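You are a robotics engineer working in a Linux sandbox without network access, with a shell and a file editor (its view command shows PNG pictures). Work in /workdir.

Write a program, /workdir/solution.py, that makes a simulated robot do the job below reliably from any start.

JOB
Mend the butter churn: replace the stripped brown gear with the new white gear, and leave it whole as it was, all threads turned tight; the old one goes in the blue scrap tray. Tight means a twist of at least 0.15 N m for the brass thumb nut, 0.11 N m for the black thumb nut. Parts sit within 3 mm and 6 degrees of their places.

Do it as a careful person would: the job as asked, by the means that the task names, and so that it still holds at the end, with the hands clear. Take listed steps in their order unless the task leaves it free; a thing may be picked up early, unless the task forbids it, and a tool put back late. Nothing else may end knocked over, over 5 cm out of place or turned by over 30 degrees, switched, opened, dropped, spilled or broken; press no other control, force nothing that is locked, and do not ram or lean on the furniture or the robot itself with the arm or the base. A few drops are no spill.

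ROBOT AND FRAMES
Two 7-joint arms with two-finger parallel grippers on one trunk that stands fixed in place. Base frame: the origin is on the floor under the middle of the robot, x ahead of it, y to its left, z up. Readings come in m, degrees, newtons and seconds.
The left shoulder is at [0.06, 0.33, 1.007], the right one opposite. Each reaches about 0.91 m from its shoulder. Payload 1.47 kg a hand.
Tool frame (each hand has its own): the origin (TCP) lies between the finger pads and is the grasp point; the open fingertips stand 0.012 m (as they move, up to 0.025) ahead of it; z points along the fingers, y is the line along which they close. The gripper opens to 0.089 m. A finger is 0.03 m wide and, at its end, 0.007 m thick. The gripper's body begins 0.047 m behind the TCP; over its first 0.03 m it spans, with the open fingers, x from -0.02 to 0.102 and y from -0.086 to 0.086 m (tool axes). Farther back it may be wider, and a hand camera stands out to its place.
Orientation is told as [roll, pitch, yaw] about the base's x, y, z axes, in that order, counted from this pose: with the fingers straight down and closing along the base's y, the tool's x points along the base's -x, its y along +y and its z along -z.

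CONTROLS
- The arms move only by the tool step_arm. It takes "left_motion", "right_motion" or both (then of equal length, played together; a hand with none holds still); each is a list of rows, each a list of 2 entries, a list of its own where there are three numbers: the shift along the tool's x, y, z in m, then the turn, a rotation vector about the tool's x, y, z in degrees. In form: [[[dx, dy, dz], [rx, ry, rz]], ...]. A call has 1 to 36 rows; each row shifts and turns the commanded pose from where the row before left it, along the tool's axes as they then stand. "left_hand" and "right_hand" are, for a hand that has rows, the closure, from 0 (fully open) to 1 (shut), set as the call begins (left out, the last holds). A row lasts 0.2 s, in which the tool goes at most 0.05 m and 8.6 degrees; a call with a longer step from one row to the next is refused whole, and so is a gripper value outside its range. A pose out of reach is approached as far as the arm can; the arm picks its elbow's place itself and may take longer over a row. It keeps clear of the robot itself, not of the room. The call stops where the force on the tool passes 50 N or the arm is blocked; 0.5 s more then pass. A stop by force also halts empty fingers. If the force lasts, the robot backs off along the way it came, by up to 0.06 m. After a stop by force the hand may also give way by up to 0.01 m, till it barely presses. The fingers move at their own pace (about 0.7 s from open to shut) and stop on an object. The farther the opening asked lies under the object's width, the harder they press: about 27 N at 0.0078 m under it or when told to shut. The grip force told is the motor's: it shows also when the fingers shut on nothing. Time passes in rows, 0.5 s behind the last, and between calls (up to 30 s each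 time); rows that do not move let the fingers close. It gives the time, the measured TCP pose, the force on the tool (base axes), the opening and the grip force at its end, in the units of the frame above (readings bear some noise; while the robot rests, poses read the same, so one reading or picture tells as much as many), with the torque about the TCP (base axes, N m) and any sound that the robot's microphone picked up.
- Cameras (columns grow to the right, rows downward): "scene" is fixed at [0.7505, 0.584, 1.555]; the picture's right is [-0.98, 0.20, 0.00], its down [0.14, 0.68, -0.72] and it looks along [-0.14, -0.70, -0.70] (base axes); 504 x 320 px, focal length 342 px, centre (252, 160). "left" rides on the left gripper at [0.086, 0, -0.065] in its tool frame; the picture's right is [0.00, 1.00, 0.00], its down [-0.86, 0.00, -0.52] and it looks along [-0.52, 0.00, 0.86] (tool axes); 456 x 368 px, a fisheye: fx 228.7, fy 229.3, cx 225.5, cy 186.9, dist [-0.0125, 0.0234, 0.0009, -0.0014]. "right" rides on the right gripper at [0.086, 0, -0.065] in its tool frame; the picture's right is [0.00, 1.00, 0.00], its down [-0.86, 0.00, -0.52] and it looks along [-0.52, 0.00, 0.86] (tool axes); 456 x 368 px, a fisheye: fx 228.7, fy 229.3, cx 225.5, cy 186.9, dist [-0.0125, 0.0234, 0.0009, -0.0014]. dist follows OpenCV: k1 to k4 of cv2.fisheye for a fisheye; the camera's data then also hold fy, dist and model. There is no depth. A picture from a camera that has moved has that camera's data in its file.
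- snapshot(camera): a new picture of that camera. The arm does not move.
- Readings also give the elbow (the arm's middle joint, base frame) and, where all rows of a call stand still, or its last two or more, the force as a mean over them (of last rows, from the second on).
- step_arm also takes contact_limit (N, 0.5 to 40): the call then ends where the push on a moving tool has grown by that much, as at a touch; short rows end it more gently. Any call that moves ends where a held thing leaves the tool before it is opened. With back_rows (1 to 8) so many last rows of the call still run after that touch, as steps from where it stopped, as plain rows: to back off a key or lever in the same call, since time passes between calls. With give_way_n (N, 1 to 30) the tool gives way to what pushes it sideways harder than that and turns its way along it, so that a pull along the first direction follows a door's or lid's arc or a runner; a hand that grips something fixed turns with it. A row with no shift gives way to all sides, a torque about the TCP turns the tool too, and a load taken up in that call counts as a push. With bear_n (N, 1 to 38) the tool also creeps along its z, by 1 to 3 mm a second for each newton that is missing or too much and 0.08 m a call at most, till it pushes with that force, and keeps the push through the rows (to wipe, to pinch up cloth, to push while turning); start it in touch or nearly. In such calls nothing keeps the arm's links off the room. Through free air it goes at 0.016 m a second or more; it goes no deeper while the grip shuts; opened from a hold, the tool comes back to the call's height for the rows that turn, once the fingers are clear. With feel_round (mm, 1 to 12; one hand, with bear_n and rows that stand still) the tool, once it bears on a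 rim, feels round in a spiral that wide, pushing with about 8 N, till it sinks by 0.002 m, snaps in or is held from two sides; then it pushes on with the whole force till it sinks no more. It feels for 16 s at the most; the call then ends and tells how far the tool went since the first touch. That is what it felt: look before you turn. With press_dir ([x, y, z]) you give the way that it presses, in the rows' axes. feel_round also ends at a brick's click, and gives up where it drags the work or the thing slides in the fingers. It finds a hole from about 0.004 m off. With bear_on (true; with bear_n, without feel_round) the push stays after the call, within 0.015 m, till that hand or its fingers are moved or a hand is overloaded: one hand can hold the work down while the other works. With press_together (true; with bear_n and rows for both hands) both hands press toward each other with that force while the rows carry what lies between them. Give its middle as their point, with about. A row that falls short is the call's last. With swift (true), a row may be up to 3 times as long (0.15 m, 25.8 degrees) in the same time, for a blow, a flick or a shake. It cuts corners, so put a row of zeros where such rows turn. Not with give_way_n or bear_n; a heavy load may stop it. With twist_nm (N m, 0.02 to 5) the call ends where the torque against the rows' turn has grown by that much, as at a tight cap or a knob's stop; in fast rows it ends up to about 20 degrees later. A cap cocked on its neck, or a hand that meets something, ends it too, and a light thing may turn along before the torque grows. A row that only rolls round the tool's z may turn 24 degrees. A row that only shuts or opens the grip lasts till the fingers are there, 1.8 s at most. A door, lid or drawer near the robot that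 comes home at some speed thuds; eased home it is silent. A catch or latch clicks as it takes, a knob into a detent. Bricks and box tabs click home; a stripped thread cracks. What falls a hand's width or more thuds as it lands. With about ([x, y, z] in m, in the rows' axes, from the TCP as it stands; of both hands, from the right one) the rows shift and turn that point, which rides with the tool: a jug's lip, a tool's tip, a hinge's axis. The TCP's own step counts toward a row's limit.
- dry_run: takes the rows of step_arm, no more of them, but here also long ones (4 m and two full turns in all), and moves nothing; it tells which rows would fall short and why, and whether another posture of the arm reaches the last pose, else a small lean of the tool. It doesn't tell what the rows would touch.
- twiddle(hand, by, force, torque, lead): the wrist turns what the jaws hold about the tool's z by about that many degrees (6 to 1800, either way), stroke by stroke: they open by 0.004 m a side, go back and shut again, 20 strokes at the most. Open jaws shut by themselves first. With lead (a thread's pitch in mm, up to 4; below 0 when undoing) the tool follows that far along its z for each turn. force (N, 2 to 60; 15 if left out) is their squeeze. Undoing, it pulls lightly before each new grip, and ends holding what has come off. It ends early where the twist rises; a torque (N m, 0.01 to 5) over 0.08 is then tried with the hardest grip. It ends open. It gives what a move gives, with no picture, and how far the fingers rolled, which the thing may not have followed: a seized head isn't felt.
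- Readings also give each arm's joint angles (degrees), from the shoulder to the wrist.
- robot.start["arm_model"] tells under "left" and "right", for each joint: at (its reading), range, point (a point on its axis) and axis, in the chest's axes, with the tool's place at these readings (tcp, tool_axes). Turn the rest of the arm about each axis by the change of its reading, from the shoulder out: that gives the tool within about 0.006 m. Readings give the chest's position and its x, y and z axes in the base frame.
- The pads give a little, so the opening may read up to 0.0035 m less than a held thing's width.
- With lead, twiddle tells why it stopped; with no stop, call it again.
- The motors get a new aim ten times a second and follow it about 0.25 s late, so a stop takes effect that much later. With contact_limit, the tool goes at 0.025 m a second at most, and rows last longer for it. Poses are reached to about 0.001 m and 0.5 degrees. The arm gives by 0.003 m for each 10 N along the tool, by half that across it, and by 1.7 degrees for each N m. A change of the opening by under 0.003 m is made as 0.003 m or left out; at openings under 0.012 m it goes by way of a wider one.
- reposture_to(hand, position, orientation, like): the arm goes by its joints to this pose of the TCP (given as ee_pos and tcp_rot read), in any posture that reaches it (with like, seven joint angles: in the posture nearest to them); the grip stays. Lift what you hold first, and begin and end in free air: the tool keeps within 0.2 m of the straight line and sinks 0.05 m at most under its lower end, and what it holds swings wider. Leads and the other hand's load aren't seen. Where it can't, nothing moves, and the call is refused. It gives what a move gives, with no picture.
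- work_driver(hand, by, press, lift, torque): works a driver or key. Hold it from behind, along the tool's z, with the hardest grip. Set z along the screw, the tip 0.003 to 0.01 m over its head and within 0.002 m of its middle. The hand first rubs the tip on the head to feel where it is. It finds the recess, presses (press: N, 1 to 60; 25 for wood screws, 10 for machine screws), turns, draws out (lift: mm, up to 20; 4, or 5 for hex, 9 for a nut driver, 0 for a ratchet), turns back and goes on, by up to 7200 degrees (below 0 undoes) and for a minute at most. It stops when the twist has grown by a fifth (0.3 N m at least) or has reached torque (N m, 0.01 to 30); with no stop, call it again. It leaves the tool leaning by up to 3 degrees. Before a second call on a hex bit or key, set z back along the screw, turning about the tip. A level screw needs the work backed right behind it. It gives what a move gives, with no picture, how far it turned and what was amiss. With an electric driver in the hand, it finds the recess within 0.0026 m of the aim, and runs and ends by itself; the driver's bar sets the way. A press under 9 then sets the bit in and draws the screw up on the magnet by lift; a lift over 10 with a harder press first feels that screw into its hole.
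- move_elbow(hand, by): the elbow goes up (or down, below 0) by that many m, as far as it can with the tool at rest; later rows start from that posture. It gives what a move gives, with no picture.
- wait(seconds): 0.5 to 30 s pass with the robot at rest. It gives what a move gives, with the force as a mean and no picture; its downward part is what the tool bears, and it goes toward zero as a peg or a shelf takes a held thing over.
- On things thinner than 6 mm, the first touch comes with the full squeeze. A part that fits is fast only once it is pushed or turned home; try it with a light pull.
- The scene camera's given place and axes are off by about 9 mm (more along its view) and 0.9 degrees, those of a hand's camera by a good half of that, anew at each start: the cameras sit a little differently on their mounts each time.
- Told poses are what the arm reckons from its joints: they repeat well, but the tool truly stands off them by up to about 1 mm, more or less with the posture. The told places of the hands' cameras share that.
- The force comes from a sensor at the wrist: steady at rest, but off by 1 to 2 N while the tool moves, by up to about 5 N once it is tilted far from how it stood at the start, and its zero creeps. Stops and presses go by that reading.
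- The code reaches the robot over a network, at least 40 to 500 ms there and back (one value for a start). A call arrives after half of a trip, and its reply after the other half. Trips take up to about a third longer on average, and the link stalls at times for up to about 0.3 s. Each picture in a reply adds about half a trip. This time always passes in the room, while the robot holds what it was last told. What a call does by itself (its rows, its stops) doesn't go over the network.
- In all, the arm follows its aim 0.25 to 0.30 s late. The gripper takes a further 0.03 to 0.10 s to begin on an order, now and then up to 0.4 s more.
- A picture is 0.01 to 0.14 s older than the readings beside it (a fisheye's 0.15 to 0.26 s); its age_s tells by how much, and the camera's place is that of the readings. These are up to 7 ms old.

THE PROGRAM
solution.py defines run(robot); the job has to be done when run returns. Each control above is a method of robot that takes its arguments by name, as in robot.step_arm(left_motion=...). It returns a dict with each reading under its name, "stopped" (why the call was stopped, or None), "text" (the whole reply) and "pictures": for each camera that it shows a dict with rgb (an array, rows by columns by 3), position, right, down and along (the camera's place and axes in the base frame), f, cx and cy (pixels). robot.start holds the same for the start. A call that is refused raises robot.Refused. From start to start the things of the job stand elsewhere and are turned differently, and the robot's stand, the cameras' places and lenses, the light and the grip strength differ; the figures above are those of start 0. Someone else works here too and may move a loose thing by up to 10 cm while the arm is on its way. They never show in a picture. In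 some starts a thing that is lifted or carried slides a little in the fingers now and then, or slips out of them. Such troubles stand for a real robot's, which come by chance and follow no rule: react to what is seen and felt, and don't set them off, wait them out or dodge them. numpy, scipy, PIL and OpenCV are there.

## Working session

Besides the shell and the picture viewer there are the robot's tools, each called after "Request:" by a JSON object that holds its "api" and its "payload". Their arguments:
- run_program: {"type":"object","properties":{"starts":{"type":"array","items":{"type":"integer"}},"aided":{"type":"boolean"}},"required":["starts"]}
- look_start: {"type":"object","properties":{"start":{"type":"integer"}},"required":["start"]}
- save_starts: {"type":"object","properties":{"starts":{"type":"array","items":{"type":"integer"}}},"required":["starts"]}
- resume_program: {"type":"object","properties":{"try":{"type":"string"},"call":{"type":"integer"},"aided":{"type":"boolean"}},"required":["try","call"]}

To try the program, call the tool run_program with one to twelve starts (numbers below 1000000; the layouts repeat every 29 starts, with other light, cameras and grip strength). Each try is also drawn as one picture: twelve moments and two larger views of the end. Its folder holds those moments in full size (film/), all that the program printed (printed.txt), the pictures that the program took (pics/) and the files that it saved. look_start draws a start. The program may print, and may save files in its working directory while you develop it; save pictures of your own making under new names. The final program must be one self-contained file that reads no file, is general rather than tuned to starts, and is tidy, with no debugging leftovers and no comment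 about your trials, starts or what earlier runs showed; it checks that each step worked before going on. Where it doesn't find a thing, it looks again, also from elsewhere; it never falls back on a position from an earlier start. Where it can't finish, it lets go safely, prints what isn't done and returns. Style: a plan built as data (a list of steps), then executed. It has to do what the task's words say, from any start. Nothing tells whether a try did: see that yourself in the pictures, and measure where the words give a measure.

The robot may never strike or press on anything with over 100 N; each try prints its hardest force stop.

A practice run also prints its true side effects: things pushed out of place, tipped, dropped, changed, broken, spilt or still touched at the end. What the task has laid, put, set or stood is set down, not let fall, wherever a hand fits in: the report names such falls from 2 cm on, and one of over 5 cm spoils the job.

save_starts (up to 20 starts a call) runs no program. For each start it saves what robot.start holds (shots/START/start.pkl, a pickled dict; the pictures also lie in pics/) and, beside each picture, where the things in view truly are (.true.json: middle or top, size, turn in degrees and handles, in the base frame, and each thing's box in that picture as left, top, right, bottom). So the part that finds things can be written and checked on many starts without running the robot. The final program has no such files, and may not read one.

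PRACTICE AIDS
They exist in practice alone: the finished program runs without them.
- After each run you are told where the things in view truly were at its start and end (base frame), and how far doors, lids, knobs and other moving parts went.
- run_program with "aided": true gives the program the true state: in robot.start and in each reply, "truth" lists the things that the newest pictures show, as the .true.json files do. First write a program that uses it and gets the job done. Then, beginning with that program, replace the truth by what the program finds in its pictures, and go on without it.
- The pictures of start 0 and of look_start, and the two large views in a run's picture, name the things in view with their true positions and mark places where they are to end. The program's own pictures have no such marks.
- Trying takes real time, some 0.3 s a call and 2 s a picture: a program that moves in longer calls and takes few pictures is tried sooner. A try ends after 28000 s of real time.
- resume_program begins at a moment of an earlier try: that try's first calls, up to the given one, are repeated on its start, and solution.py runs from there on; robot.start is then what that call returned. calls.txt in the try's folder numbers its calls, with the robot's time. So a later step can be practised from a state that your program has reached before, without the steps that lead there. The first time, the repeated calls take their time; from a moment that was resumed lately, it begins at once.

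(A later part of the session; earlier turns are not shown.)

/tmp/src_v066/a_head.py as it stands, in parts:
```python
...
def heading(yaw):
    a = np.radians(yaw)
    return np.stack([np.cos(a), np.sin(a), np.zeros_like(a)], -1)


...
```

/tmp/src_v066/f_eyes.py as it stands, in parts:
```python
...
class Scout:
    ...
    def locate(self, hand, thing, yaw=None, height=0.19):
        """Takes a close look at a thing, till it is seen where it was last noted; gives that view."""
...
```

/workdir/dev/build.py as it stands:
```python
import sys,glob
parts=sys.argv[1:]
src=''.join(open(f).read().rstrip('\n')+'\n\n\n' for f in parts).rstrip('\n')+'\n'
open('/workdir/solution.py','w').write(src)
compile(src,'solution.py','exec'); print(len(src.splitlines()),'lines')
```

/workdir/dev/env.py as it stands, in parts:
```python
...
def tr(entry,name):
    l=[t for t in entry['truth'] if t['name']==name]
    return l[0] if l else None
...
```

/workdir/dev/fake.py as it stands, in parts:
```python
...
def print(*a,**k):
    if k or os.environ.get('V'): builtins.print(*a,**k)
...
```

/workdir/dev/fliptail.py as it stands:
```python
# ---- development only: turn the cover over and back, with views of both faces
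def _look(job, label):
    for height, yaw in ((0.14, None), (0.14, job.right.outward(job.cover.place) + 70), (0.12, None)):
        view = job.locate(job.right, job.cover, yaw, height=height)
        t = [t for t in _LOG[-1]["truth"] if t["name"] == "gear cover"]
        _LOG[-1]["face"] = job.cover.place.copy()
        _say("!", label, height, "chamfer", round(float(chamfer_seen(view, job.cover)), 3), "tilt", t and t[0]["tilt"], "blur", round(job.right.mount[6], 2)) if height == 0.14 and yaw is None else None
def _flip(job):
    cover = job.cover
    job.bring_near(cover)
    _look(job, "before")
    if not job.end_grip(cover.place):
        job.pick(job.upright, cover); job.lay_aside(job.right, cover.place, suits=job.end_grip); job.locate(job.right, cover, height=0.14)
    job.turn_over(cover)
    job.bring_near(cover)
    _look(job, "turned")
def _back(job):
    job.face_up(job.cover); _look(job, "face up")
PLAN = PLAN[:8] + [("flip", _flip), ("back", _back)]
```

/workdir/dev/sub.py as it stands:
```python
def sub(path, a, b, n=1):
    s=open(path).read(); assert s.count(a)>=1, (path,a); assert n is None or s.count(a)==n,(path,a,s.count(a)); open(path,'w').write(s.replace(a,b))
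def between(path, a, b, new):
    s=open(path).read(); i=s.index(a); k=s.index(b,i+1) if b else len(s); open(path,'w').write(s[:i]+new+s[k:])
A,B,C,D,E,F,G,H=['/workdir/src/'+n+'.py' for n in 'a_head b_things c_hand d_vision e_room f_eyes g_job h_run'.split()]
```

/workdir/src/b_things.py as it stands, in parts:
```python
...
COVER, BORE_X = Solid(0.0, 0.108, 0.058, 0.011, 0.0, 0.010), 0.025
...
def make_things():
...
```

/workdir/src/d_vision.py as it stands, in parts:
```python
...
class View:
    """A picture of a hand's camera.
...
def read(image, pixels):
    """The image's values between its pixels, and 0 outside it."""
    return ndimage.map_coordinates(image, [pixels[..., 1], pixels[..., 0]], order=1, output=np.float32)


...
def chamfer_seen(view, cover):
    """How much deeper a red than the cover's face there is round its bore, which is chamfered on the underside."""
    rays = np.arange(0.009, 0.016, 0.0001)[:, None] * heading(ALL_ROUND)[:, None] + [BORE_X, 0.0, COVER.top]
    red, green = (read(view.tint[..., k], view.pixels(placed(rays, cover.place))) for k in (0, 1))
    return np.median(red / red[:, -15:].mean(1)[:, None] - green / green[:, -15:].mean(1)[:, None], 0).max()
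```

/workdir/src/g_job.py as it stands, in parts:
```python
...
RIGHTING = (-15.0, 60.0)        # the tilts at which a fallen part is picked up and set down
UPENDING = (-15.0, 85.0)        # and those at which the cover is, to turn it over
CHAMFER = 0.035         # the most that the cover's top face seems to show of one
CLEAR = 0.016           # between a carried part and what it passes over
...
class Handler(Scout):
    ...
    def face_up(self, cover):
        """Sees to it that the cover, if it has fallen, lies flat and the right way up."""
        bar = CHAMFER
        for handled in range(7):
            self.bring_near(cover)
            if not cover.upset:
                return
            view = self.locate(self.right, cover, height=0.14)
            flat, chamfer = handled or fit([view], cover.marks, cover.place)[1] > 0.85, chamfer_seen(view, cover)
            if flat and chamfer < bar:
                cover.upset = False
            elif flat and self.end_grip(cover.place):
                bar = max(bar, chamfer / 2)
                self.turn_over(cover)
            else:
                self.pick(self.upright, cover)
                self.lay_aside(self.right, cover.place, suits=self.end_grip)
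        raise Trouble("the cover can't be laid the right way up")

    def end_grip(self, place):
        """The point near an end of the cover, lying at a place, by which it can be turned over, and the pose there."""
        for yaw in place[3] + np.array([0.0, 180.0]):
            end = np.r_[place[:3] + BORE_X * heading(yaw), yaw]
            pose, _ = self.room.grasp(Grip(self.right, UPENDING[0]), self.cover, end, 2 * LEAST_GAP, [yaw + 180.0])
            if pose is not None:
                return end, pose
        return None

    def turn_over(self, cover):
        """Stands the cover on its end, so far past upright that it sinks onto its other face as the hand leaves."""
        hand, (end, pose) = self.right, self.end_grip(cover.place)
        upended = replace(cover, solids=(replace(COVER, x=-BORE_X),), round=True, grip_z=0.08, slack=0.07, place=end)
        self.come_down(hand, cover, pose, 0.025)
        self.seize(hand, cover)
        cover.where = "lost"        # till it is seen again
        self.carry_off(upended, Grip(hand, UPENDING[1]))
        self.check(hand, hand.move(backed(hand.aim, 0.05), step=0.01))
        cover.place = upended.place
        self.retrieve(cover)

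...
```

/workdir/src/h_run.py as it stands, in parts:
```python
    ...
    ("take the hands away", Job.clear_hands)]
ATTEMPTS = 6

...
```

```bash
cd /workdir && python3 - <<'E'
exec(open('dev/sub.py').read())
sub(G,'UPENDING = (-15.0, 85.0)        # and those at which the cover is, to turn it over\n','UPENDING = (-24.0, 78.0)        # and those at which the cover is, to turn it over\nEND_X = 0.034           # how far from its middle it is taken for that\n')
sub(G,'end = np.r_[place[:3] + BORE_X * heading(yaw), yaw]','end = np.r_[place[:3] + END_X * heading(yaw), yaw]')
sub(G,'x=-BORE_X),), round=True, grip_z=0.08, slack=0.07','x=-END_X),), round=True, grip_z=0.086, slack=0.07')
E
timeout 560 python3 dev/flips.py 1
```

```text
30 [ 0.73 -0.44] flip: the cover can't be brought where it has to go [] 0.018
31 [ 0.78 -0.49] ok ['cover:r8/8', 'relaid', 'Er32>19', 'Er19>6'] 0.027
32 [ 0.68 -0.02] ok ['relaid', 'cover:r0/7'] 0.017
33 [ 0.81 -0.23] flip: the cover can't be brought where it has to go [] 0.006
34 [ 0.75 -0.05] ok ['cover:l45/23', 'Er45>52'] 0.027
35 [ 0.57 -0.29] ok ['Er11>-2', 'Er-2>-15', 'brass:r8/22', 'black:r0/4', 'cover:r31/18', 'relaid'] 0.017
36 [ 0.68 -0.42] ok ['relaid', 'Er-38>-24', 'Er-24>-9'] 0.018
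37 [0.76 0.07] ok ['cover:l24/30', 'relaid', 'Er35>18', 'Er7>-16', 'Er-5>-3'] 0.015
38 [ 0.81 -0.34] flip: there is no room for the cover ['cover:r16/14', 'relaid'] 0.018
39 [ 0.79 -0.27] ok ['cover:r8/20', 'relaid'] 0.017
40 [ 0.62 -0.32] ok ['Er17>3', 'Er3>-11'] -0.009
41 [ 0.77 -0.5 ] ok ['Er33>10', 'Er10>-14', 'brass:r0/11', 'cover:r8/14'] 0.019
42 [ 0.63 -0.26] ok ['relaid'] 0.044
43 [ 0.65 -0.35] ok [] 0.028multiprocessing.pool.RemoteTraceback: 
"""
Traceback (most recent call last):
  File "/workdir/dev/flips.py", line 19, in flip
    r=r or steps(job,[('flip',go)])
           ~~~~~^^^^^^^^^^^^^^^^^^^
  File "<string>", line 63, in steps
  File "/workdir/dev/flips.py", line 17, in go
    job.turn_over(c); job.bring_near(c)
    ~~~~~~~~~~~~~^^^
  File "<string>", line 1388, in turn_over
TypeError: cannot unpack non-iterable NoneType object
"""

The above exception was the direct cause of the following exception:

Traceback (most recent call last):
  File "/workdir/dev/flips.py", line 25, in <module>
    for o in P.imap(flip,list(cases.values())): builtins.print(*o,sep='\n',flush=True)
             ~~~~~~^^^^^^^^^^^^^^^^^^^^^^^^^^^
TypeError: cannot unpack non-iterable NoneType object
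```

```bash
cd /workdir && python3 dev/build.py src/*.py dev/logtail.py dev/fliptail.py
```

```text
1980 lines
```

Request:
{"api": "run_program", "payload": {"starts": [350,351,352], "aided": true}}

```text
start 350: the program ran to its end; ended at 634 s after 241 calls; force stops 0; side effects: none; picture: runs/067_start350/film.png
truly, at the start (base frame, m): butter churn middle [0.741, -0.33, 0.855], turned -142.0 degrees; new white gear middle [0.888, -0.11, 0.77], turned -100.0 degrees; gear cover middle [0.71, -0.354, 0.917], turned -142.0 degrees; churn crank middle [0.666, -0.389, 0.963], turned -142.0 degrees; brass thumb nut middle [0.74, -0.331, 0.929], turned -142.0 degrees; black thumb nut middle [0.691, -0.37, 0.969], turned -142.0 degrees; stripped brown gear middle [0.691, -0.37, 0.93], turned -142.0 degrees; churn scrap top [0.644, 0.11, 0.744], turned -56.0 degrees; blue scrap tray middle [0.644, 0.11, 0.751], turned -56.0 degrees
truly, at the end (base frame, m): butter churn middle [0.741, -0.329, 0.855], turned -141.0 degrees; new white gear middle [0.888, -0.11, 0.77], turned -100.0 degrees; gear cover middle [0.595, -0.211, 0.745], turned -90.0 degrees; churn crank middle [0.672, -0.141, 0.762], turned -159.0 degrees; brass thumb nut middle [0.596, -0.566, 0.747], turned 37.0 degrees; black thumb nut middle [0.611, -0.491, 0.748], turned 16.0 degrees; stripped brown gear middle [0.691, -0.37, 0.93], turned -141.0 degrees; churn scrap top [0.644, 0.11, 0.744], turned -56.0 degrees; blue scrap tray middle [0.644, 0.11, 0.751], turned -56.0 degrees
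! before 0.14 chamfer 0.002 tilt 0 blur 0.15
! turned 0.14 chamfer 0.15 tilt 180 blur 0.15
! face up 0.14 chamfer 0.002 tilt 0 blur 0.15
The churn is mended.

start 351: the program ran to its end; ended at 500 s after 220 calls; force stops 0; side effects: none; picture: runs/067_start351/film.png
truly, at the start (base frame, m): butter churn middle [0.603, -0.123, 0.855], turned -67.0 degrees; new white gear middle [0.754, -0.137, 0.77], turned 127.0 degrees; gear cover middle [0.619, -0.159, 0.917], turned -67.0 degrees; churn crank middle [0.64, -0.211, 0.963], turned -67.0 degrees; brass thumb nut middle [0.604, -0.124, 0.929], turned -67.0 degrees; black thumb nut middle [0.628, -0.182, 0.969], turned -67.0 degrees; stripped brown gear middle [0.628, -0.182, 0.93], turned -67.0 degrees; churn scrap top [0.807, 0.213, 0.744], turned -118.0 degrees
truly, at the end (base frame, m): butter churn middle [0.603, -0.122, 0.855], turned -67.0 degrees; new white gear middle [0.754, -0.137, 0.77], turned 127.0 degrees; gear cover middle [0.71, -0.327, 0.745], turned -169.0 degrees; churn crank middle [0.731, -0.44, 0.762], turned 172.0 degrees; brass thumb nut middle [0.638, -0.406, 0.747], turned 122.0 degrees; black thumb nut middle [0.641, -0.445, 0.748], turned 125.0 degrees; stripped brown gear middle [0.628, -0.182, 0.93], turned -66.0 degrees; churn scrap top [0.807, 0.213, 0.744], turned -118.0 degrees; butter churn leaflet middle [1.007, -0.308, 0.873], turned -86.0 degrees
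! before 0.14 chamfer 0.003 tilt 0 blur 0.1
! turned 0.14 chamfer 0.058 tilt 180 blur 0.1
! face up 0.14 chamfer 0.001 tilt 0 blur 0.1
The churn is mended.

start 352: the program ran to its end; ended at 571 s after 261 calls; force stops 0; side effects: none; picture: runs/067_start352/film.png
truly, at the start (base frame, m): butter churn middle [0.669, -0.22, 0.855], turned -89.0 degrees; new white gear middle [0.802, 0.001, 0.77], turned -166.0 degrees; gear cover middle [0.669, -0.26, 0.917], turned -89.0 degrees; churn crank middle [0.669, -0.316, 0.963], turned -89.0 degrees; brass thumb nut middle [0.669, -0.222, 0.929], turned -89.0 degrees; black thumb nut middle [0.669, -0.285, 0.969], turned -89.0 degrees; stripped brown gear middle [0.669, -0.285, 0.93], turned -89.0 degrees; churn scrap top [0.706, 0.305, 0.744], turned -90.0 degrees
truly, at the end (base frame, m): butter churn middle [0.669, -0.22, 0.855], turned -89.0 degrees; new white gear middle [0.802, 0.001, 0.77], turned -166.0 degrees; gear cover middle [0.624, 0.019, 0.745], turned -140.0 degrees; churn crank middle [0.573, 0.12, 0.762], turned -139.0 degrees; brass thumb nut middle [0.596, -0.07, 0.747], turned -176.0 degrees; black thumb nut middle [0.579, -0.115, 0.748], turned 159.0 degrees; stripped brown gear middle [0.669, -0.285, 0.93], turned -89.0 degrees; churn scrap top [0.706, 0.305, 0.744], turned -90.0 degrees; blue scrap tray middle [0.706, 0.305, 0.751], turned -90.0 degrees; butter churn leaflet middle [0.983, -0.097, 0.873], turned -88.0 degrees
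! before 0.14 chamfer 0.002 tilt 0 blur -0.01
Trouble at 'flip': the cover has slipped out of the right hand
! before 0.14 chamfer 0.0 tilt 0 blur -0.01
Trouble at 'flip': the cover has slipped out of the right hand
! before 0.14 chamfer 0.001 tilt 0 blur -0.01
! turned 0.14 chamfer 0.128 tilt 180 blur -0.01
! face up 0.14 chamfer 0.003 tilt 0 blur -0.01
The churn is mended.
```

```bash
cd /workdir && awk '/== step 7/{f=1} f' runs/067_start352/trace.txt | grep -E "turn_over|carry_off|Trouble|put>|lie_of>|travel>move.* w0.0[0-5]" | sed -E 's/\[(buttec|whiteg|churnc|thumbn|browng|scrapt)[^]]*\] -?[0-9]+ [0-9]+\]//g; s/T\[[^]]*\]//' | cut -c1-215 | tail -48
cat > /tmp/faces.py <<'E'
exec(open('/workdir/dev/env.py').read())
for d in sorted(glob.glob('runs/'+sys.argv[1])):
    L=pickle.load(open(d+'/log.pkl','rb'))['log']; c=make_things()['cover']; o=[]
    for e in L:
        if 'face' in e:
            c.place=e['face']; o.append(f"{tr(e,'gear cover')['tilt']}:{chamfer_seen(View(e['pic'],e['mount']),c):.3f}")
    print(d[5:],round(e['mount'][6],2),*o)
E
python3 /tmp/faces.py '067*'
```

```text
#154 t378 r go>travel>move 13r {} p[ 0.5839 -0.2704  1.0416] r[  -0.1    0.  -172.9] F[ 0.1  0.4 -0.1]  w0.0497 j3 5.1 
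#160 t394 r go>travel>move 14r {} p[0.6409 0.0191 0.7873] r[   0.2   -0.2 -150. ] F[ 0.1  0.2 -2.2]  w0.058 j3 7.1 
#161 t396 r put>feel>move 11r {'contact_limit': 3} p[0.6408 0.0191 0.7645] r[   0.2   -0.1 -150. ] F[ 0.2  0.  -0.9]  w0.058 j3 6.9 stopped in row 8 (right hand): the force on the tool changed by as muc
#162 t397 r put>release>grip 1r {'right_hand': 0.05405405405405406} p[0.6407 0.0191 0.7646] r[   0.2   -0.1 -150. ] F[ 0.3 -0.2  0.2]  w0.0835 j3 6.9 
#163 t398 r put>release>move 1r {} p[0.641  0.0191 0.7894] r[   0.2   -0.1 -150. ] F[0.6 0.4 0.4]  w0.0835 j3 7.1 
#176 t418 r go>travel>move 5r {} p[0.6555 0.0049 0.79  ] r[   0.3    0.1 -170. ] F[ 0.3 -0.1  0.2]  w0.0177 j3 3.9 stopped in row 5 (right hand): the held thing left the tool; the comma
Trouble at 'flip': the cover has slipped out of the right hand
#180 snap 16 retrieve>lie_of>locate>snap   [gearc [0.653 0.009 0.745] -174 0]     
#190 t443 r turn_over>come_down>move 7r {'contact_limit': 5} p[0.6189 0.0054 0.7684] r[  0.1 -23.8   5.6] F[-0.7  0.2  0.4]  w0.0835 j3 21.8 
#191 t445 r turn_over>seize>grip 1r {'right_hand': 1.0} p[0.6188 0.0052 0.7684] r[  0.1 -23.8   5.9] F[-1.1 -0.3  0.3]  w0.058 j3 22.0 
#192 t446 r turn_over>carry_off>move 4r {} p[0.6192 0.005  0.8079] r[  0.1 -23.7   5.9] F[-0.8  0.1 -1.3]  w0.058 j3 25.5 
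Trouble at 'flip': the cover has slipped out of the right hand
#197 snap 21 retrieve>lie_of>locate>snap   [gearc [0.657 0.01 0.745] 173 0]     
#207 t477 r turn_over>come_down>move 7r {'contact_limit': 5} p[0.6237 0.0135 0.768 ] r[  0.1 -24.   -7.1] F[-0.8  0.2  0.2]  w0.0839 j3 20.0 
#208 t478 r turn_over>seize>grip 1r {'right_hand': 1.0} p[0.6236 0.0136 0.7682] r[  0.2 -24.1  -7.1] F[-0.5  0.5  0.3]  w0.058 j3 20.0 
#209 t481 r turn_over>carry_off>move 4r {} p[0.6235 0.0141 0.8083] r[  0.2 -23.9  -7.1] F[-0.5  0.3 -1.1]  w0.058 j3 22.7 
#210 t486 r go>travel>move 21r {} p[0.64   0.0351 0.8547] r[   0.4   78.  -139.4] F[-1.1 -1.2 -1.7]  w0.058 j3 -24.3 
#211 t489 r put>feel>move 26r {'contact_limit': 3} p[0.6404 0.0365 0.8229] r[  -0.1   78.3 -139.9] F[-0.8 -0.9 -0.4]  w0.058 j3 -23.8 stopped in row 10 (right hand): the force on the tool changed by as mu
#212 t491 r put>release>grip 1r {'right_hand': 0.05405405405405406} p[0.6401 0.0351 0.822 ] r[  -0.4   77.9 -140.2] F[-1.2 -1.  -0.1]  w0.0844 j3 -23.9 
#213 t492 r put>release>move 1r {} p[0.6213 0.0193 0.8277] r[   0.1   77.8 -139.9] F[-0.8 -1.   0.1]  w0.0844 j3 -24.3 
#214 t493 r attempt>turn_over>move 5r {} p[ 0.5832 -0.0119  0.8379] r[   0.1   77.8 -139.8] F[-1.  -0.9 -0.1]  w0.0844 j3 -25.1 
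#216 snap 26 retrieve>lie_of>locate>snap   [gearc [0.623 0.021 0.745] -140 180]     
#218 snap 27 retrieve>lie_of>locate>snap   [gearc [0.623 0.021 0.745] -140 180]     
#233 t522 r go>travel>move 6r {} p[0.6406 0.0053 0.7899] r[   0.1   -0.1 -169.9] F[ 0.1  0.4 -1.3]  w0.058 j3 35.4 
#234 t524 r put>feel>move 11r {'contact_limit': 3} p[0.6405 0.0051 0.7646] r[   0.1   -0.2 -169.8] F[ 0.3  0.3 -1.1]  w0.058 j3 34.2 stopped in row 8 (right hand): the force on the tool changed by as muc
#235 t525 r put>release>grip 1r {'right_hand': 0.05405405405405406} p[0.6407 0.0051 0.7647] r[   0.1   -0.2 -169.8] F[0.1 0.2 0.4]  w0.0835 j3 34.2 
#236 t526 r put>release>move 1r {} p[0.6408 0.0048 0.7893] r[   0.1   -0.2 -169.8] F[0.3 0.2 0.2]  w0.0835 j3 34.8 
#240 t536 r turn_over>come_down>move 6r {'contact_limit': 5} p[ 0.6071 -0.0022  0.7682] r[  0.  -24.2   9.7] F[-0.4  0.1  0.3]  w0.0835 j3 48.0 
#241 t538 r turn_over>seize>grip 1r {'right_hand': 1.0} p[ 0.6072 -0.0019  0.7684] r[  0.1 -23.9   9.7] F[-1.5 -0.8  2.1]  w0.058 j3 48.1 
#242 t539 r turn_over>carry_off>move 4r {} p[ 0.607  -0.0018  0.8084] r[ -0.1 -23.7   9.7] F[-0.5  0.2 -1.6]  w0.058 j3 51.6 
#245 t548 r go>travel>move 23r {} p[0.6402 0.0349 0.8541] r[   0.7   77.8 -139.2] F[-1.1 -0.9 -1.6]  w0.058 j3 -13.7 
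#246 t550 r put>feel>move 26r {'contact_limit': 3} p[0.6404 0.0354 0.8238] r[   0.9   78.  -138.9] F[-1.3 -1.6  0.7]  w0.058 j3 -12.7 stopped in row 10 (right hand): the force on the tool changed by as mu
#247 t552 r put>release>grip 1r {'right_hand': 0.05405405405405406} p[0.6404 0.0353 0.8237] r[   0.7   78.1 -139.2] F[-1.3 -1.   0.2]  w0.0844 j3 -12.7 
#248 t553 r put>release>move 1r {} p[0.6212 0.0196 0.8297] r[   0.6   78.1 -139.3] F[-1.1 -1.  -0.2]  w0.0844 j3 -13.1 
#249 t554 r face_up>turn_over>move 5r {} p[ 0.5838 -0.0115  0.8397] r[   0.7   78.1 -139.2] F[-1.1 -0.9  0. ]  w0.0844 j3 -13.9 
#251 snap 34 retrieve>lie_of>locate>snap   [gearc [0.624 0.019 0.745] -140 0]     
#253 snap 35 retrieve>lie_of>locate>snap   [gearc [0.624 0.019 0.745] -140 0]     
067_start350 0.15 0:0.002 0:0.003 0:0.001 180:0.150 180:0.143 180:0.193 0:0.002 0:0.006 0:0.001
067_start351 0.1 0:0.003 0:0.002 0:0.003 180:0.058 180:0.064 180:0.102 0:0.001 0:0.001 0:0.001
067_start352 -0.01 0:0.002 0:0.002 0:0.003 0:0.000 0:0.002 0:0.001 0:0.001 0:0.002 0:0.003 180:0.128 180:0.112 180:0.103 0:0.003 0:0.002 0:0.002
```

```bash
cd /workdir && python3 - <<'E'
exec(open('dev/sub.py').read())
sub(G,'CHAMFER = 0.035 ','CHAMFER = 0.02  ')
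sub(G,'view = self.locate(self.right, cover, height=0.14)','view = self.locate(self.right, cover, height=0.12)')
sub(H,'ATTEMPTS = 6','ATTEMPTS = 8')
import pickle
O=pickle.load(open('/tmp/covers.pkl','rb'))
print(sorted({(round(float(o['mount'][6]),2),o['run']) for o in O})[-10:])
E
sed -i 's/if height == 0.14 and yaw is None else None/if False else None/' dev/fliptail.py; python3 dev/build.py src/*.py dev/logtail.py dev/fliptail.py
```

```text
[(0.22, '061_start1032'), (0.23, '032_start74'), (0.24, '048_start133'), (0.26, '059_start345'), (0.27, '033_start83'), (0.28, '033_start76'), (0.28, '059_start336'), (0.29, '048_start120'), (0.3, '054_start1003'), (0.34, '033_start85')]
1980 lines
```

Request:
{"api": "run_program", "payload": {"starts": [85,120,76,148,336,169], "aided": true}}

```text
start 85: the program ran to its end; ended at 570 s after 243 calls; force stops 0; side effects: none; picture: runs/068_start85/film.png
truly, at the start (base frame, m): butter churn middle [0.668, -0.201, 0.855], turned -102.0 degrees; new white gear middle [0.709, -0.418, 0.77], turned 15.0 degrees; gear cover middle [0.66, -0.239, 0.917], turned -102.0 degrees; churn crank middle [0.648, -0.294, 0.963], turned -102.0 degrees; brass thumb nut middle [0.668, -0.202, 0.929], turned -102.0 degrees; black thumb nut middle [0.655, -0.264, 0.969], turned -102.0 degrees; stripped brown gear middle [0.655, -0.264, 0.93], turned -102.0 degrees; churn scrap top [0.649, 0.173, 0.744], turned -116.0 degrees
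truly, at the end (base frame, m): butter churn middle [0.668, -0.2, 0.855], turned -102.0 degrees; new white gear middle [0.709, -0.418, 0.77], turned 15.0 degrees; gear cover middle [0.62, -0.577, 0.745], turned 170.0 degrees; churn crank middle [0.614, -0.011, 0.762], turned -149.0 degrees; brass thumb nut middle [0.595, -0.401, 0.747], turned 4.0 degrees; black thumb nut middle [0.597, -0.478, 0.748], turned 85.0 degrees; stripped brown gear middle [0.655, -0.263, 0.93], turned -101.0 degrees; churn scrap top [0.649, 0.173, 0.744], turned -116.0 degrees
The churn is mended.

start 120: the program ran to its end; ended at 560 s after 214 calls; force stops 0; side effects: none; picture: runs/068_start120/film.png
truly, at the start (base frame, m): butter churn middle [0.669, -0.22, 0.855], turned -89.0 degrees; new white gear middle [0.802, 0.002, 0.77], turned -166.0 degrees; gear cover middle [0.669, -0.26, 0.917], turned -89.0 degrees; churn crank middle [0.67, -0.316, 0.963], turned -89.0 degrees; brass thumb nut middle [0.669, -0.222, 0.929], turned -89.0 degrees; black thumb nut middle [0.669, -0.285, 0.969], turned -89.0 degrees; stripped brown gear middle [0.669, -0.285, 0.93], turned -89.0 degrees; churn scrap top [0.706, 0.305, 0.744], turned -90.0 degrees
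truly, at the end (base frame, m): butter churn middle [0.669, -0.22, 0.855], turned -90.0 degrees; new white gear middle [0.802, 0.002, 0.77], turned -166.0 degrees; gear cover middle [0.621, 0.024, 0.745], turned -138.0 degrees; churn crank middle [0.574, 0.121, 0.762], turned -139.0 degrees; brass thumb nut middle [0.55, -0.039, 0.747], turned 96.0 degrees; black thumb nut middle [0.566, -0.114, 0.748], turned 169.0 degrees; stripped brown gear middle [0.669, -0.285, 0.93], turned -89.0 degrees; churn scrap top [0.706, 0.305, 0.744], turned -90.0 degrees; blue scrap tray middle [0.706, 0.305, 0.751], turned -90.0 degrees; butter churn leaflet middle [0.983, -0.096, 0.873], turned -88.0 degrees
The churn is mended.

start 76: the program ran to its end; ended at 513 s after 225 calls; force stops 0; side effects: none; picture: runs/068_start76/film.png
truly, at the start (base frame, m): butter churn middle [0.692, -0.2, 0.855], turned -83.0 degrees; new white gear middle [0.665, -0.011, 0.77], turned 115.0 degrees; gear cover middle [0.697, -0.239, 0.917], turned -83.0 degrees; churn crank middle [0.704, -0.295, 0.963], turned -83.0 degrees; brass thumb nut middle [0.692, -0.202, 0.929], turned -83.0 degrees; black thumb nut middle [0.7, -0.264, 0.969], turned -83.0 degrees; stripped brown gear middle [0.7, -0.264, 0.93], turned -83.0 degrees; churn scrap top [0.638, 0.26, 0.744], turned -108.0 degrees
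truly, at the end (base frame, m): butter churn middle [0.692, -0.2, 0.855], turned -82.0 degrees; new white gear middle [0.665, -0.011, 0.77], turned 115.0 degrees; gear cover middle [0.582, 0.077, 0.745], turned -130.0 degrees; churn crank middle [0.73, -0.396, 0.762], turned 171.0 degrees; brass thumb nut middle [0.579, -0.114, 0.747], turned -179.0 degrees; black thumb nut middle [0.549, -0.326, 0.748], turned 106.0 degrees; stripped brown gear middle [0.7, -0.265, 0.93], turned -83.0 degrees; churn scrap top [0.638, 0.26, 0.744], turned -108.0 degrees; blue scrap tray middle [0.638, 0.26, 0.751], turned -108.0 degrees
The churn is mended.

start 148: the program ran to its end; ended at 585 s after 223 calls; force stops 0; side effects: none; picture: runs/068_start148/film.png
truly, at the start (base frame, m): butter churn middle [0.603, -0.123, 0.855], turned -67.0 degrees; new white gear middle [0.754, -0.137, 0.77], turned 127.0 degrees; gear cover middle [0.619, -0.159, 0.917], turned -67.0 degrees; churn crank middle [0.64, -0.211, 0.963], turned -67.0 degrees; brass thumb nut middle [0.604, -0.124, 0.929], turned -67.0 degrees; black thumb nut middle [0.628, -0.182, 0.969], turned -67.0 degrees; stripped brown gear middle [0.628, -0.182, 0.93], turned -67.0 degrees; churn scrap top [0.807, 0.213, 0.744], turned -118.0 degrees
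truly, at the end (base frame, m): butter churn middle [0.603, -0.123, 0.855], turned -67.0 degrees; new white gear middle [0.754, -0.137, 0.77], turned 127.0 degrees; gear cover middle [0.59, -0.336, 0.745], turned -10.0 degrees; churn crank middle [0.73, -0.311, 0.762], turned -179.0 degrees; brass thumb nut middle [0.597, -0.438, 0.747], turned 124.0 degrees; black thumb nut middle [0.715, -0.445, 0.748], turned 127.0 degrees; stripped brown gear middle [0.628, -0.182, 0.93], turned -68.0 degrees; churn scrap top [0.807, 0.213, 0.744], turned -118.0 degrees
Trouble at 'take off the brass nut': the brass nut has slipped out of the right hand
Trouble at 'flip': the right hand was stopped: stopped in row 3 (right hand): the arm was blocked (forearm on something outside); the commanded pose is now the measured one
The churn is mended.

start 336: the program ran to its end; ended at 539 s after 232 calls; force stops 0; side effects: none; picture: runs/068_start336/film.png
truly, at the start (base frame, m): butter churn middle [0.724, -0.166, 0.855], turned -103.0 degrees; new white gear middle [0.853, -0.109, 0.77], turned 47.0 degrees; gear cover middle [0.715, -0.205, 0.917], turned -103.0 degrees; churn crank middle [0.703, -0.26, 0.963], turned -103.0 degrees; brass thumb nut middle [0.723, -0.167, 0.929], turned -103.0 degrees; black thumb nut middle [0.71, -0.229, 0.969], turned -103.0 degrees; stripped brown gear middle [0.71, -0.229, 0.93], turned -103.0 degrees; churn scrap top [0.717, 0.314, 0.744], turned -105.0 degrees
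truly, at the end (base frame, m): butter churn middle [0.72, -0.162, 0.855], turned -98.0 degrees; new white gear middle [0.853, -0.109, 0.77], turned 47.0 degrees; gear cover middle [0.71, -0.41, 0.745], turned 170.0 degrees; churn crank middle [0.612, 0.003, 0.762], turned -150.0 degrees; brass thumb nut middle [0.611, -0.416, 0.747], turned 34.0 degrees; black thumb nut middle [0.627, -0.341, 0.748], turned 101.0 degrees; stripped brown gear middle [0.712, -0.226, 0.93], turned -98.0 degrees; churn scrap top [0.717, 0.314, 0.744], turned -105.0 degrees; butter churn leaflet middle [1.071, -0.25, 0.873], turned -98.0 degrees
The churn is mended.

start 169: the program ran to its end; ended at 1033 s after 495 calls; force stops 1, the hardest at 73 N; side effects: churn jar on the floor; churn worn gear on the floor; picture: runs/068_start169/film.png
truly, at the start (base frame, m): butter churn middle [0.675, -0.022, 0.855], turned -110.0 degrees; new white gear middle [0.848, 0.102, 0.77], turned 49.0 degrees; gear cover middle [0.662, -0.059, 0.917], turned -110.0 degrees; churn crank middle [0.643, -0.112, 0.963], turned -110.0 degrees; brass thumb nut middle [0.675, -0.024, 0.929], turned -110.0 degrees; black thumb nut middle [0.653, -0.083, 0.969], turned -110.0 degrees; stripped brown gear middle [0.653, -0.083, 0.93], turned -110.0 degrees; churn scrap top [0.662, 0.239, 0.744], turned -57.0 degrees
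truly, at the end (base frame, m): butter churn middle [0.09, -0.354, 0.055], turned -57.0 degrees; new white gear middle [0.848, 0.102, 0.77], turned 49.0 degrees; gear cover middle [0.786, -0.218, 0.745], turned -36.0 degrees; churn crank middle [0.731, -0.33, 0.762], turned 160.0 degrees; brass thumb nut middle [0.609, -0.221, 0.747], turned 17.0 degrees; black thumb nut middle [0.655, -0.34, 0.748], turned 82.0 degrees; stripped brown gear middle [0.256, -0.198, 0.03], turned -12.0 degrees; churn scrap top [0.662, 0.239, 0.744], turned -57.0 degrees
Trouble at 'flip': the right hand was stopped: stopped in row 12 (right hand): the arm was blocked (forearm on something outside); the commanded pose is now the measured one
Trouble at 'flip': the right hand was stopped: stopped in row 13 (right hand): the arm was blocked (forearm on something outside); the commanded pose is now the measured one
Trouble at 'flip': the right arm did not get into its posture
Trouble at 'flip': the right hand has missed the cover
Trouble at 'flip': the right hand has missed the cover
Trouble at 'flip': the right hand has no clear way
Trouble at 'flip': the right hand has no clear way
Trouble at 'flip': the right arm did not get into its posture
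Trouble at 'take the hands away': the right hand was stopped: stopped in row 9 (right hand): the arm was blocked (forearm on something outside); the commanded pose is now the measured one
Not done: flip; back
```

```bash
cd /workdir && python3 /tmp/faces.py '068*'; f() { awk '/== step 7/{f=1} f' runs/068_start$1/trace.txt | grep -vE "^   (search|fit|note|lie_of)" | sed -E 's/\[(whiteg|churnc|thumbn|browng|scrapt)[^]]*\] -?[0-9]+ [0-9]+\]//g; s/T\[[^]]*\]//; s/\{[^}]*\}//' | cut -c1-170; }; f 169 | grep -B12 -A22 -m1 "Trouble"; echo; f 148 | grep -B8 -A4 -m1 Trouble
```

```text
068_start120 0.26 0:0.001 0:0.003 0:0.004 180:0.021 180:0.036 180:0.016 180:0.033 180:0.032 180:0.030
068_start148 0.08 0:0.003 0:0.003 0:0.003 180:0.079 180:0.082 180:0.042 0:0.004 0:0.006 0:0.007 0:0.006 0:0.005 0:0.003
068_start169 0.07 0:0.005 0:0.002 0:0.002 0:0.003 0:0.002 0:0.003 0:0.033 0:0.004
068_start336 0.35 0:0.002 0:0.002 0:0.000 180:0.048 180:0.008 180:0.049 0:0.001 0:0.011 0:0.002
068_start76 0.21 0:0.001 0:0.003 0:0.001 180:0.050 180:0.015 180:0.029 0:0.002 0:0.002 0:0.002
068_start85 0.35 0:0.001 0:0.002 0:0.001 180:0.059 180:0.004 180:0.020 0:0.002 0:0.001 0:0.002
#184 t508 r put>release>move 1r  p[ 0.7303 -0.2201  0.7893] r[   0.1    0.1 -140.1] F[0.7 0.1 0.8]  w0.0836 j3 7.7 
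   set_elbow 0.059
#185 t511 r go>travel>move 8r  p[ 0.6602 -0.232   0.8037] r[   0.2   12.  -170.6] F[0.6 0.5 0.2]  w0.0836 j3 2.1 
#186 snap 16 attempt>locate>snap [buttec [0.675 -0.022 0.855] -110 0]  [gearc [0.73 -0.221 0.745] -140 0]    
   set_elbow 0.061
#187 t517 r go>travel>move 22r  p[ 0.6965 -0.2489  0.7908] r[  0.2 -23.8  40. ] F[0.4 0.2 0.4]  w0.0836 j3 -11.6 
#188 t519 r turn_over>come_down>move 6r  p[ 0.704  -0.2425  0.7682] r[  0.2 -23.9  40. ] F[0.4 0.2 0.3]  w0.0836 j3 -10.3 
#189 t521 r turn_over>seize>grip 1r  p[ 0.7039 -0.2427  0.7681] r[  0.2 -23.8  39.6] F[0.6 0.  0.4]  w0.058 j3 -10.4 
#190 t523 r turn_over>carry_off>move 4r  p[ 0.7038 -0.2427  0.8078] r[  0.2 -23.7  39.6] F[ 0.4  0.2 -1.2]  w0.058 j3 -13.3 
#191 t535 r travel>set_elbow>reposture 0r  p[ 0.7041 -0.2424  0.8085] r[  0.2 -23.8  39.7] F[ 0.4  0.1 -1. ]  w0.058 j3 -25.7 
   set_elbow 0.03
#192 t539 r go>travel>move 24r  p[ 0.7229 -0.2211  0.8336] r[-47.5   2.4 108.4] F[ 0.5  1.4 -1.4]  w0.058 j3 38.9 stopped in row 12 (right hand): the arm was blocked (for
Trouble at 'flip': the right hand was stopped: stopped in row 12 (right hand): the arm was blocked (forearm on something outside); the commanded pose is now the measured 
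#193 t542 r let_go>feel>move 16r  p[ 0.7228 -0.218   0.8018] r[-47.6   2.  108.6] F[0.1 1.9 0.3]  w0.058 j3 40.7 stopped in row 9 (right hand): the force on the tool chan
#194 t544 r recover>let_go>grip 1r  p[ 0.7223 -0.2177  0.8029] r[-47.8   2.5 108.8] F[ 0.7  1.8 -0.1]  w0.0785 j3 40.9 
#195 t546 r let_go>feel>move 7r  p[ 0.7227 -0.2207  0.832 ] r[-47.6   2.4 108.3] F[ 0.6  1.4 -0.1]  w0.0785 j3 39.1 
#196 t548 r travel>set_elbow>reposture 0r  p[ 0.7225 -0.218   0.8319] r[-47.9   2.1 108.5] F[0.4 1.9 0.2]  w0.0785 j3 20.1 
   set_elbow 0.018
#197 t552 r go>travel>move 14r  p[ 0.6605 -0.2318  0.8238] r[   0.1   12.  -170.9] F[0.9 0.4 0.2]  w0.0785 j3 22.7 
#198 snap 17 retrieve>lie_of>locate>snap [buttec [0.675 -0.022 0.855] -110 0]  [gearc [0.753 -0.194 0.745] -83 0]    
   set_elbow 0.017
#199 t555 r go>travel>move 5r  p[ 0.6688 -0.2111  0.88  ] r[   0.1   -0.1 -168.9] F[ 0.8 -0.2  0.1]  w0.0785 j3 24.5 
#200 snap 18 retrieve>lie_of>locate>snap [buttec [0.675 -0.022 0.855] -110 0]  [gearc [0.753 -0.194 0.745] -83 0]    
   set_elbow 0.023
#201 t558 r go>travel>move 6r  p[ 0.6638 -0.2113  0.8041] r[  -0.2   12.  -168.9] F[0.7 0.1 0.2]  w0.0785 j3 21.7 
#202 snap 19 attempt>locate>snap [buttec [0.675 -0.022 0.855] -110 0]  [gearc [0.753 -0.194 0.745] -83 0]    
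#203 t561 r travel>set_elbow>reposture 0r  p[ 0.6646 -0.2119  0.8042] r[  -0.2   11.9 -168.8] F[0.9 0.4 0.2]  w0.0785 j3 1.1 
   set_elbow 0.041
#204 t564 r go>travel>move 12r  p[ 0.7089 -0.2377  0.8203] r[  0.1   0.1 -98.9] F[ 0.9 -0.1  0.1]  w0.0785 j3 14.5 
#205 snap 20 attempt>locate>snap [buttec [0.675 -0.022 0.855] -110 0]  [gearc [0.753 -0.194 0.745] -83 0]    
   set_elbow 0.041
#206 t569 r go>travel>move 12r  p[ 0.6648 -0.2117  0.8236] r[  -0.1   11.9 -169. ] F[0.6 0.5 0.1]  w0.0785 j3 1.9 
#207 snap 21 attempt>locate>snap [buttec [0.675 -0.022 0.855] -110 0]  [gearc [0.753 -0.194 0.745] -83 0]    
   set_elbow 0.037
#208 t574 r go>travel>move 16r  p[ 0.759  -0.2384  0.7907] r[  0.1 -24.1  97.3] F[-0.1 -1.1  0.5]  w0.0844 j3 -2.5 

#181 t499 r go>travel>move 13r  p[ 0.3897 -0.2799  1.1262] r[  0.2   0.1 180. ] F[ 0.1 -0.3  0.9]  w0.0842 j3 80.4 
#182 t506 r overview>straighten>reposture 0r  p[ 0.3898 -0.2799  1.1267] r[   0.2    0.1 -179.9] F[ 0.1 -0.5  0.6]  w0.0842 j3 1.0 
   set_elbow 0.119
#183 t508 r go>travel>move 9r  p[ 0.5705 -0.3301  1.1471] r[   0.    30.1 -180. ] F[-0.2 -0.3  0.6]  w0.0842 j3 -4.2 
#184 snap 17 lie_of>find>overview>snap [buttec [0.603 -0.123 0.855] -67 0]  [gearc [0.575 -0.336 0.745] 170 180]    
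   set_elbow 0.122
#185 t512 r go>travel>move 10r  p[ 0.5703 -0.1102  1.1468] r[   0.    30.1 -179.9] F[-0.2 -0.5  0.6]  w0.0842 j3 16.0 
#186 snap 18 lie_of>find>overview>snap [buttec [0.603 -0.123 0.855] -67 0]  [gearc [0.575 -0.336 0.745] 170 180]    
Trouble at 'flip': the right hand was stopped: stopped in row 3 (right hand): the arm was blocked (forearm on something outside); the commanded pose is now the measured o
   set_elbow 0.128
#187 t517 r go>travel>move 15r  p[ 0.5036 -0.3308  0.8229] r[   0.1   11.8 -179.8] F[ 0.  -0.4  0.5]  w0.0842 j3 -1.9 
#188 snap 19 retrieve>lie_of>locate>snap [buttec [0.603 -0.123 0.855] -67 0]  [gearc [0.575 -0.336 0.745] 170 180]   
   set_elbow 0.055
```

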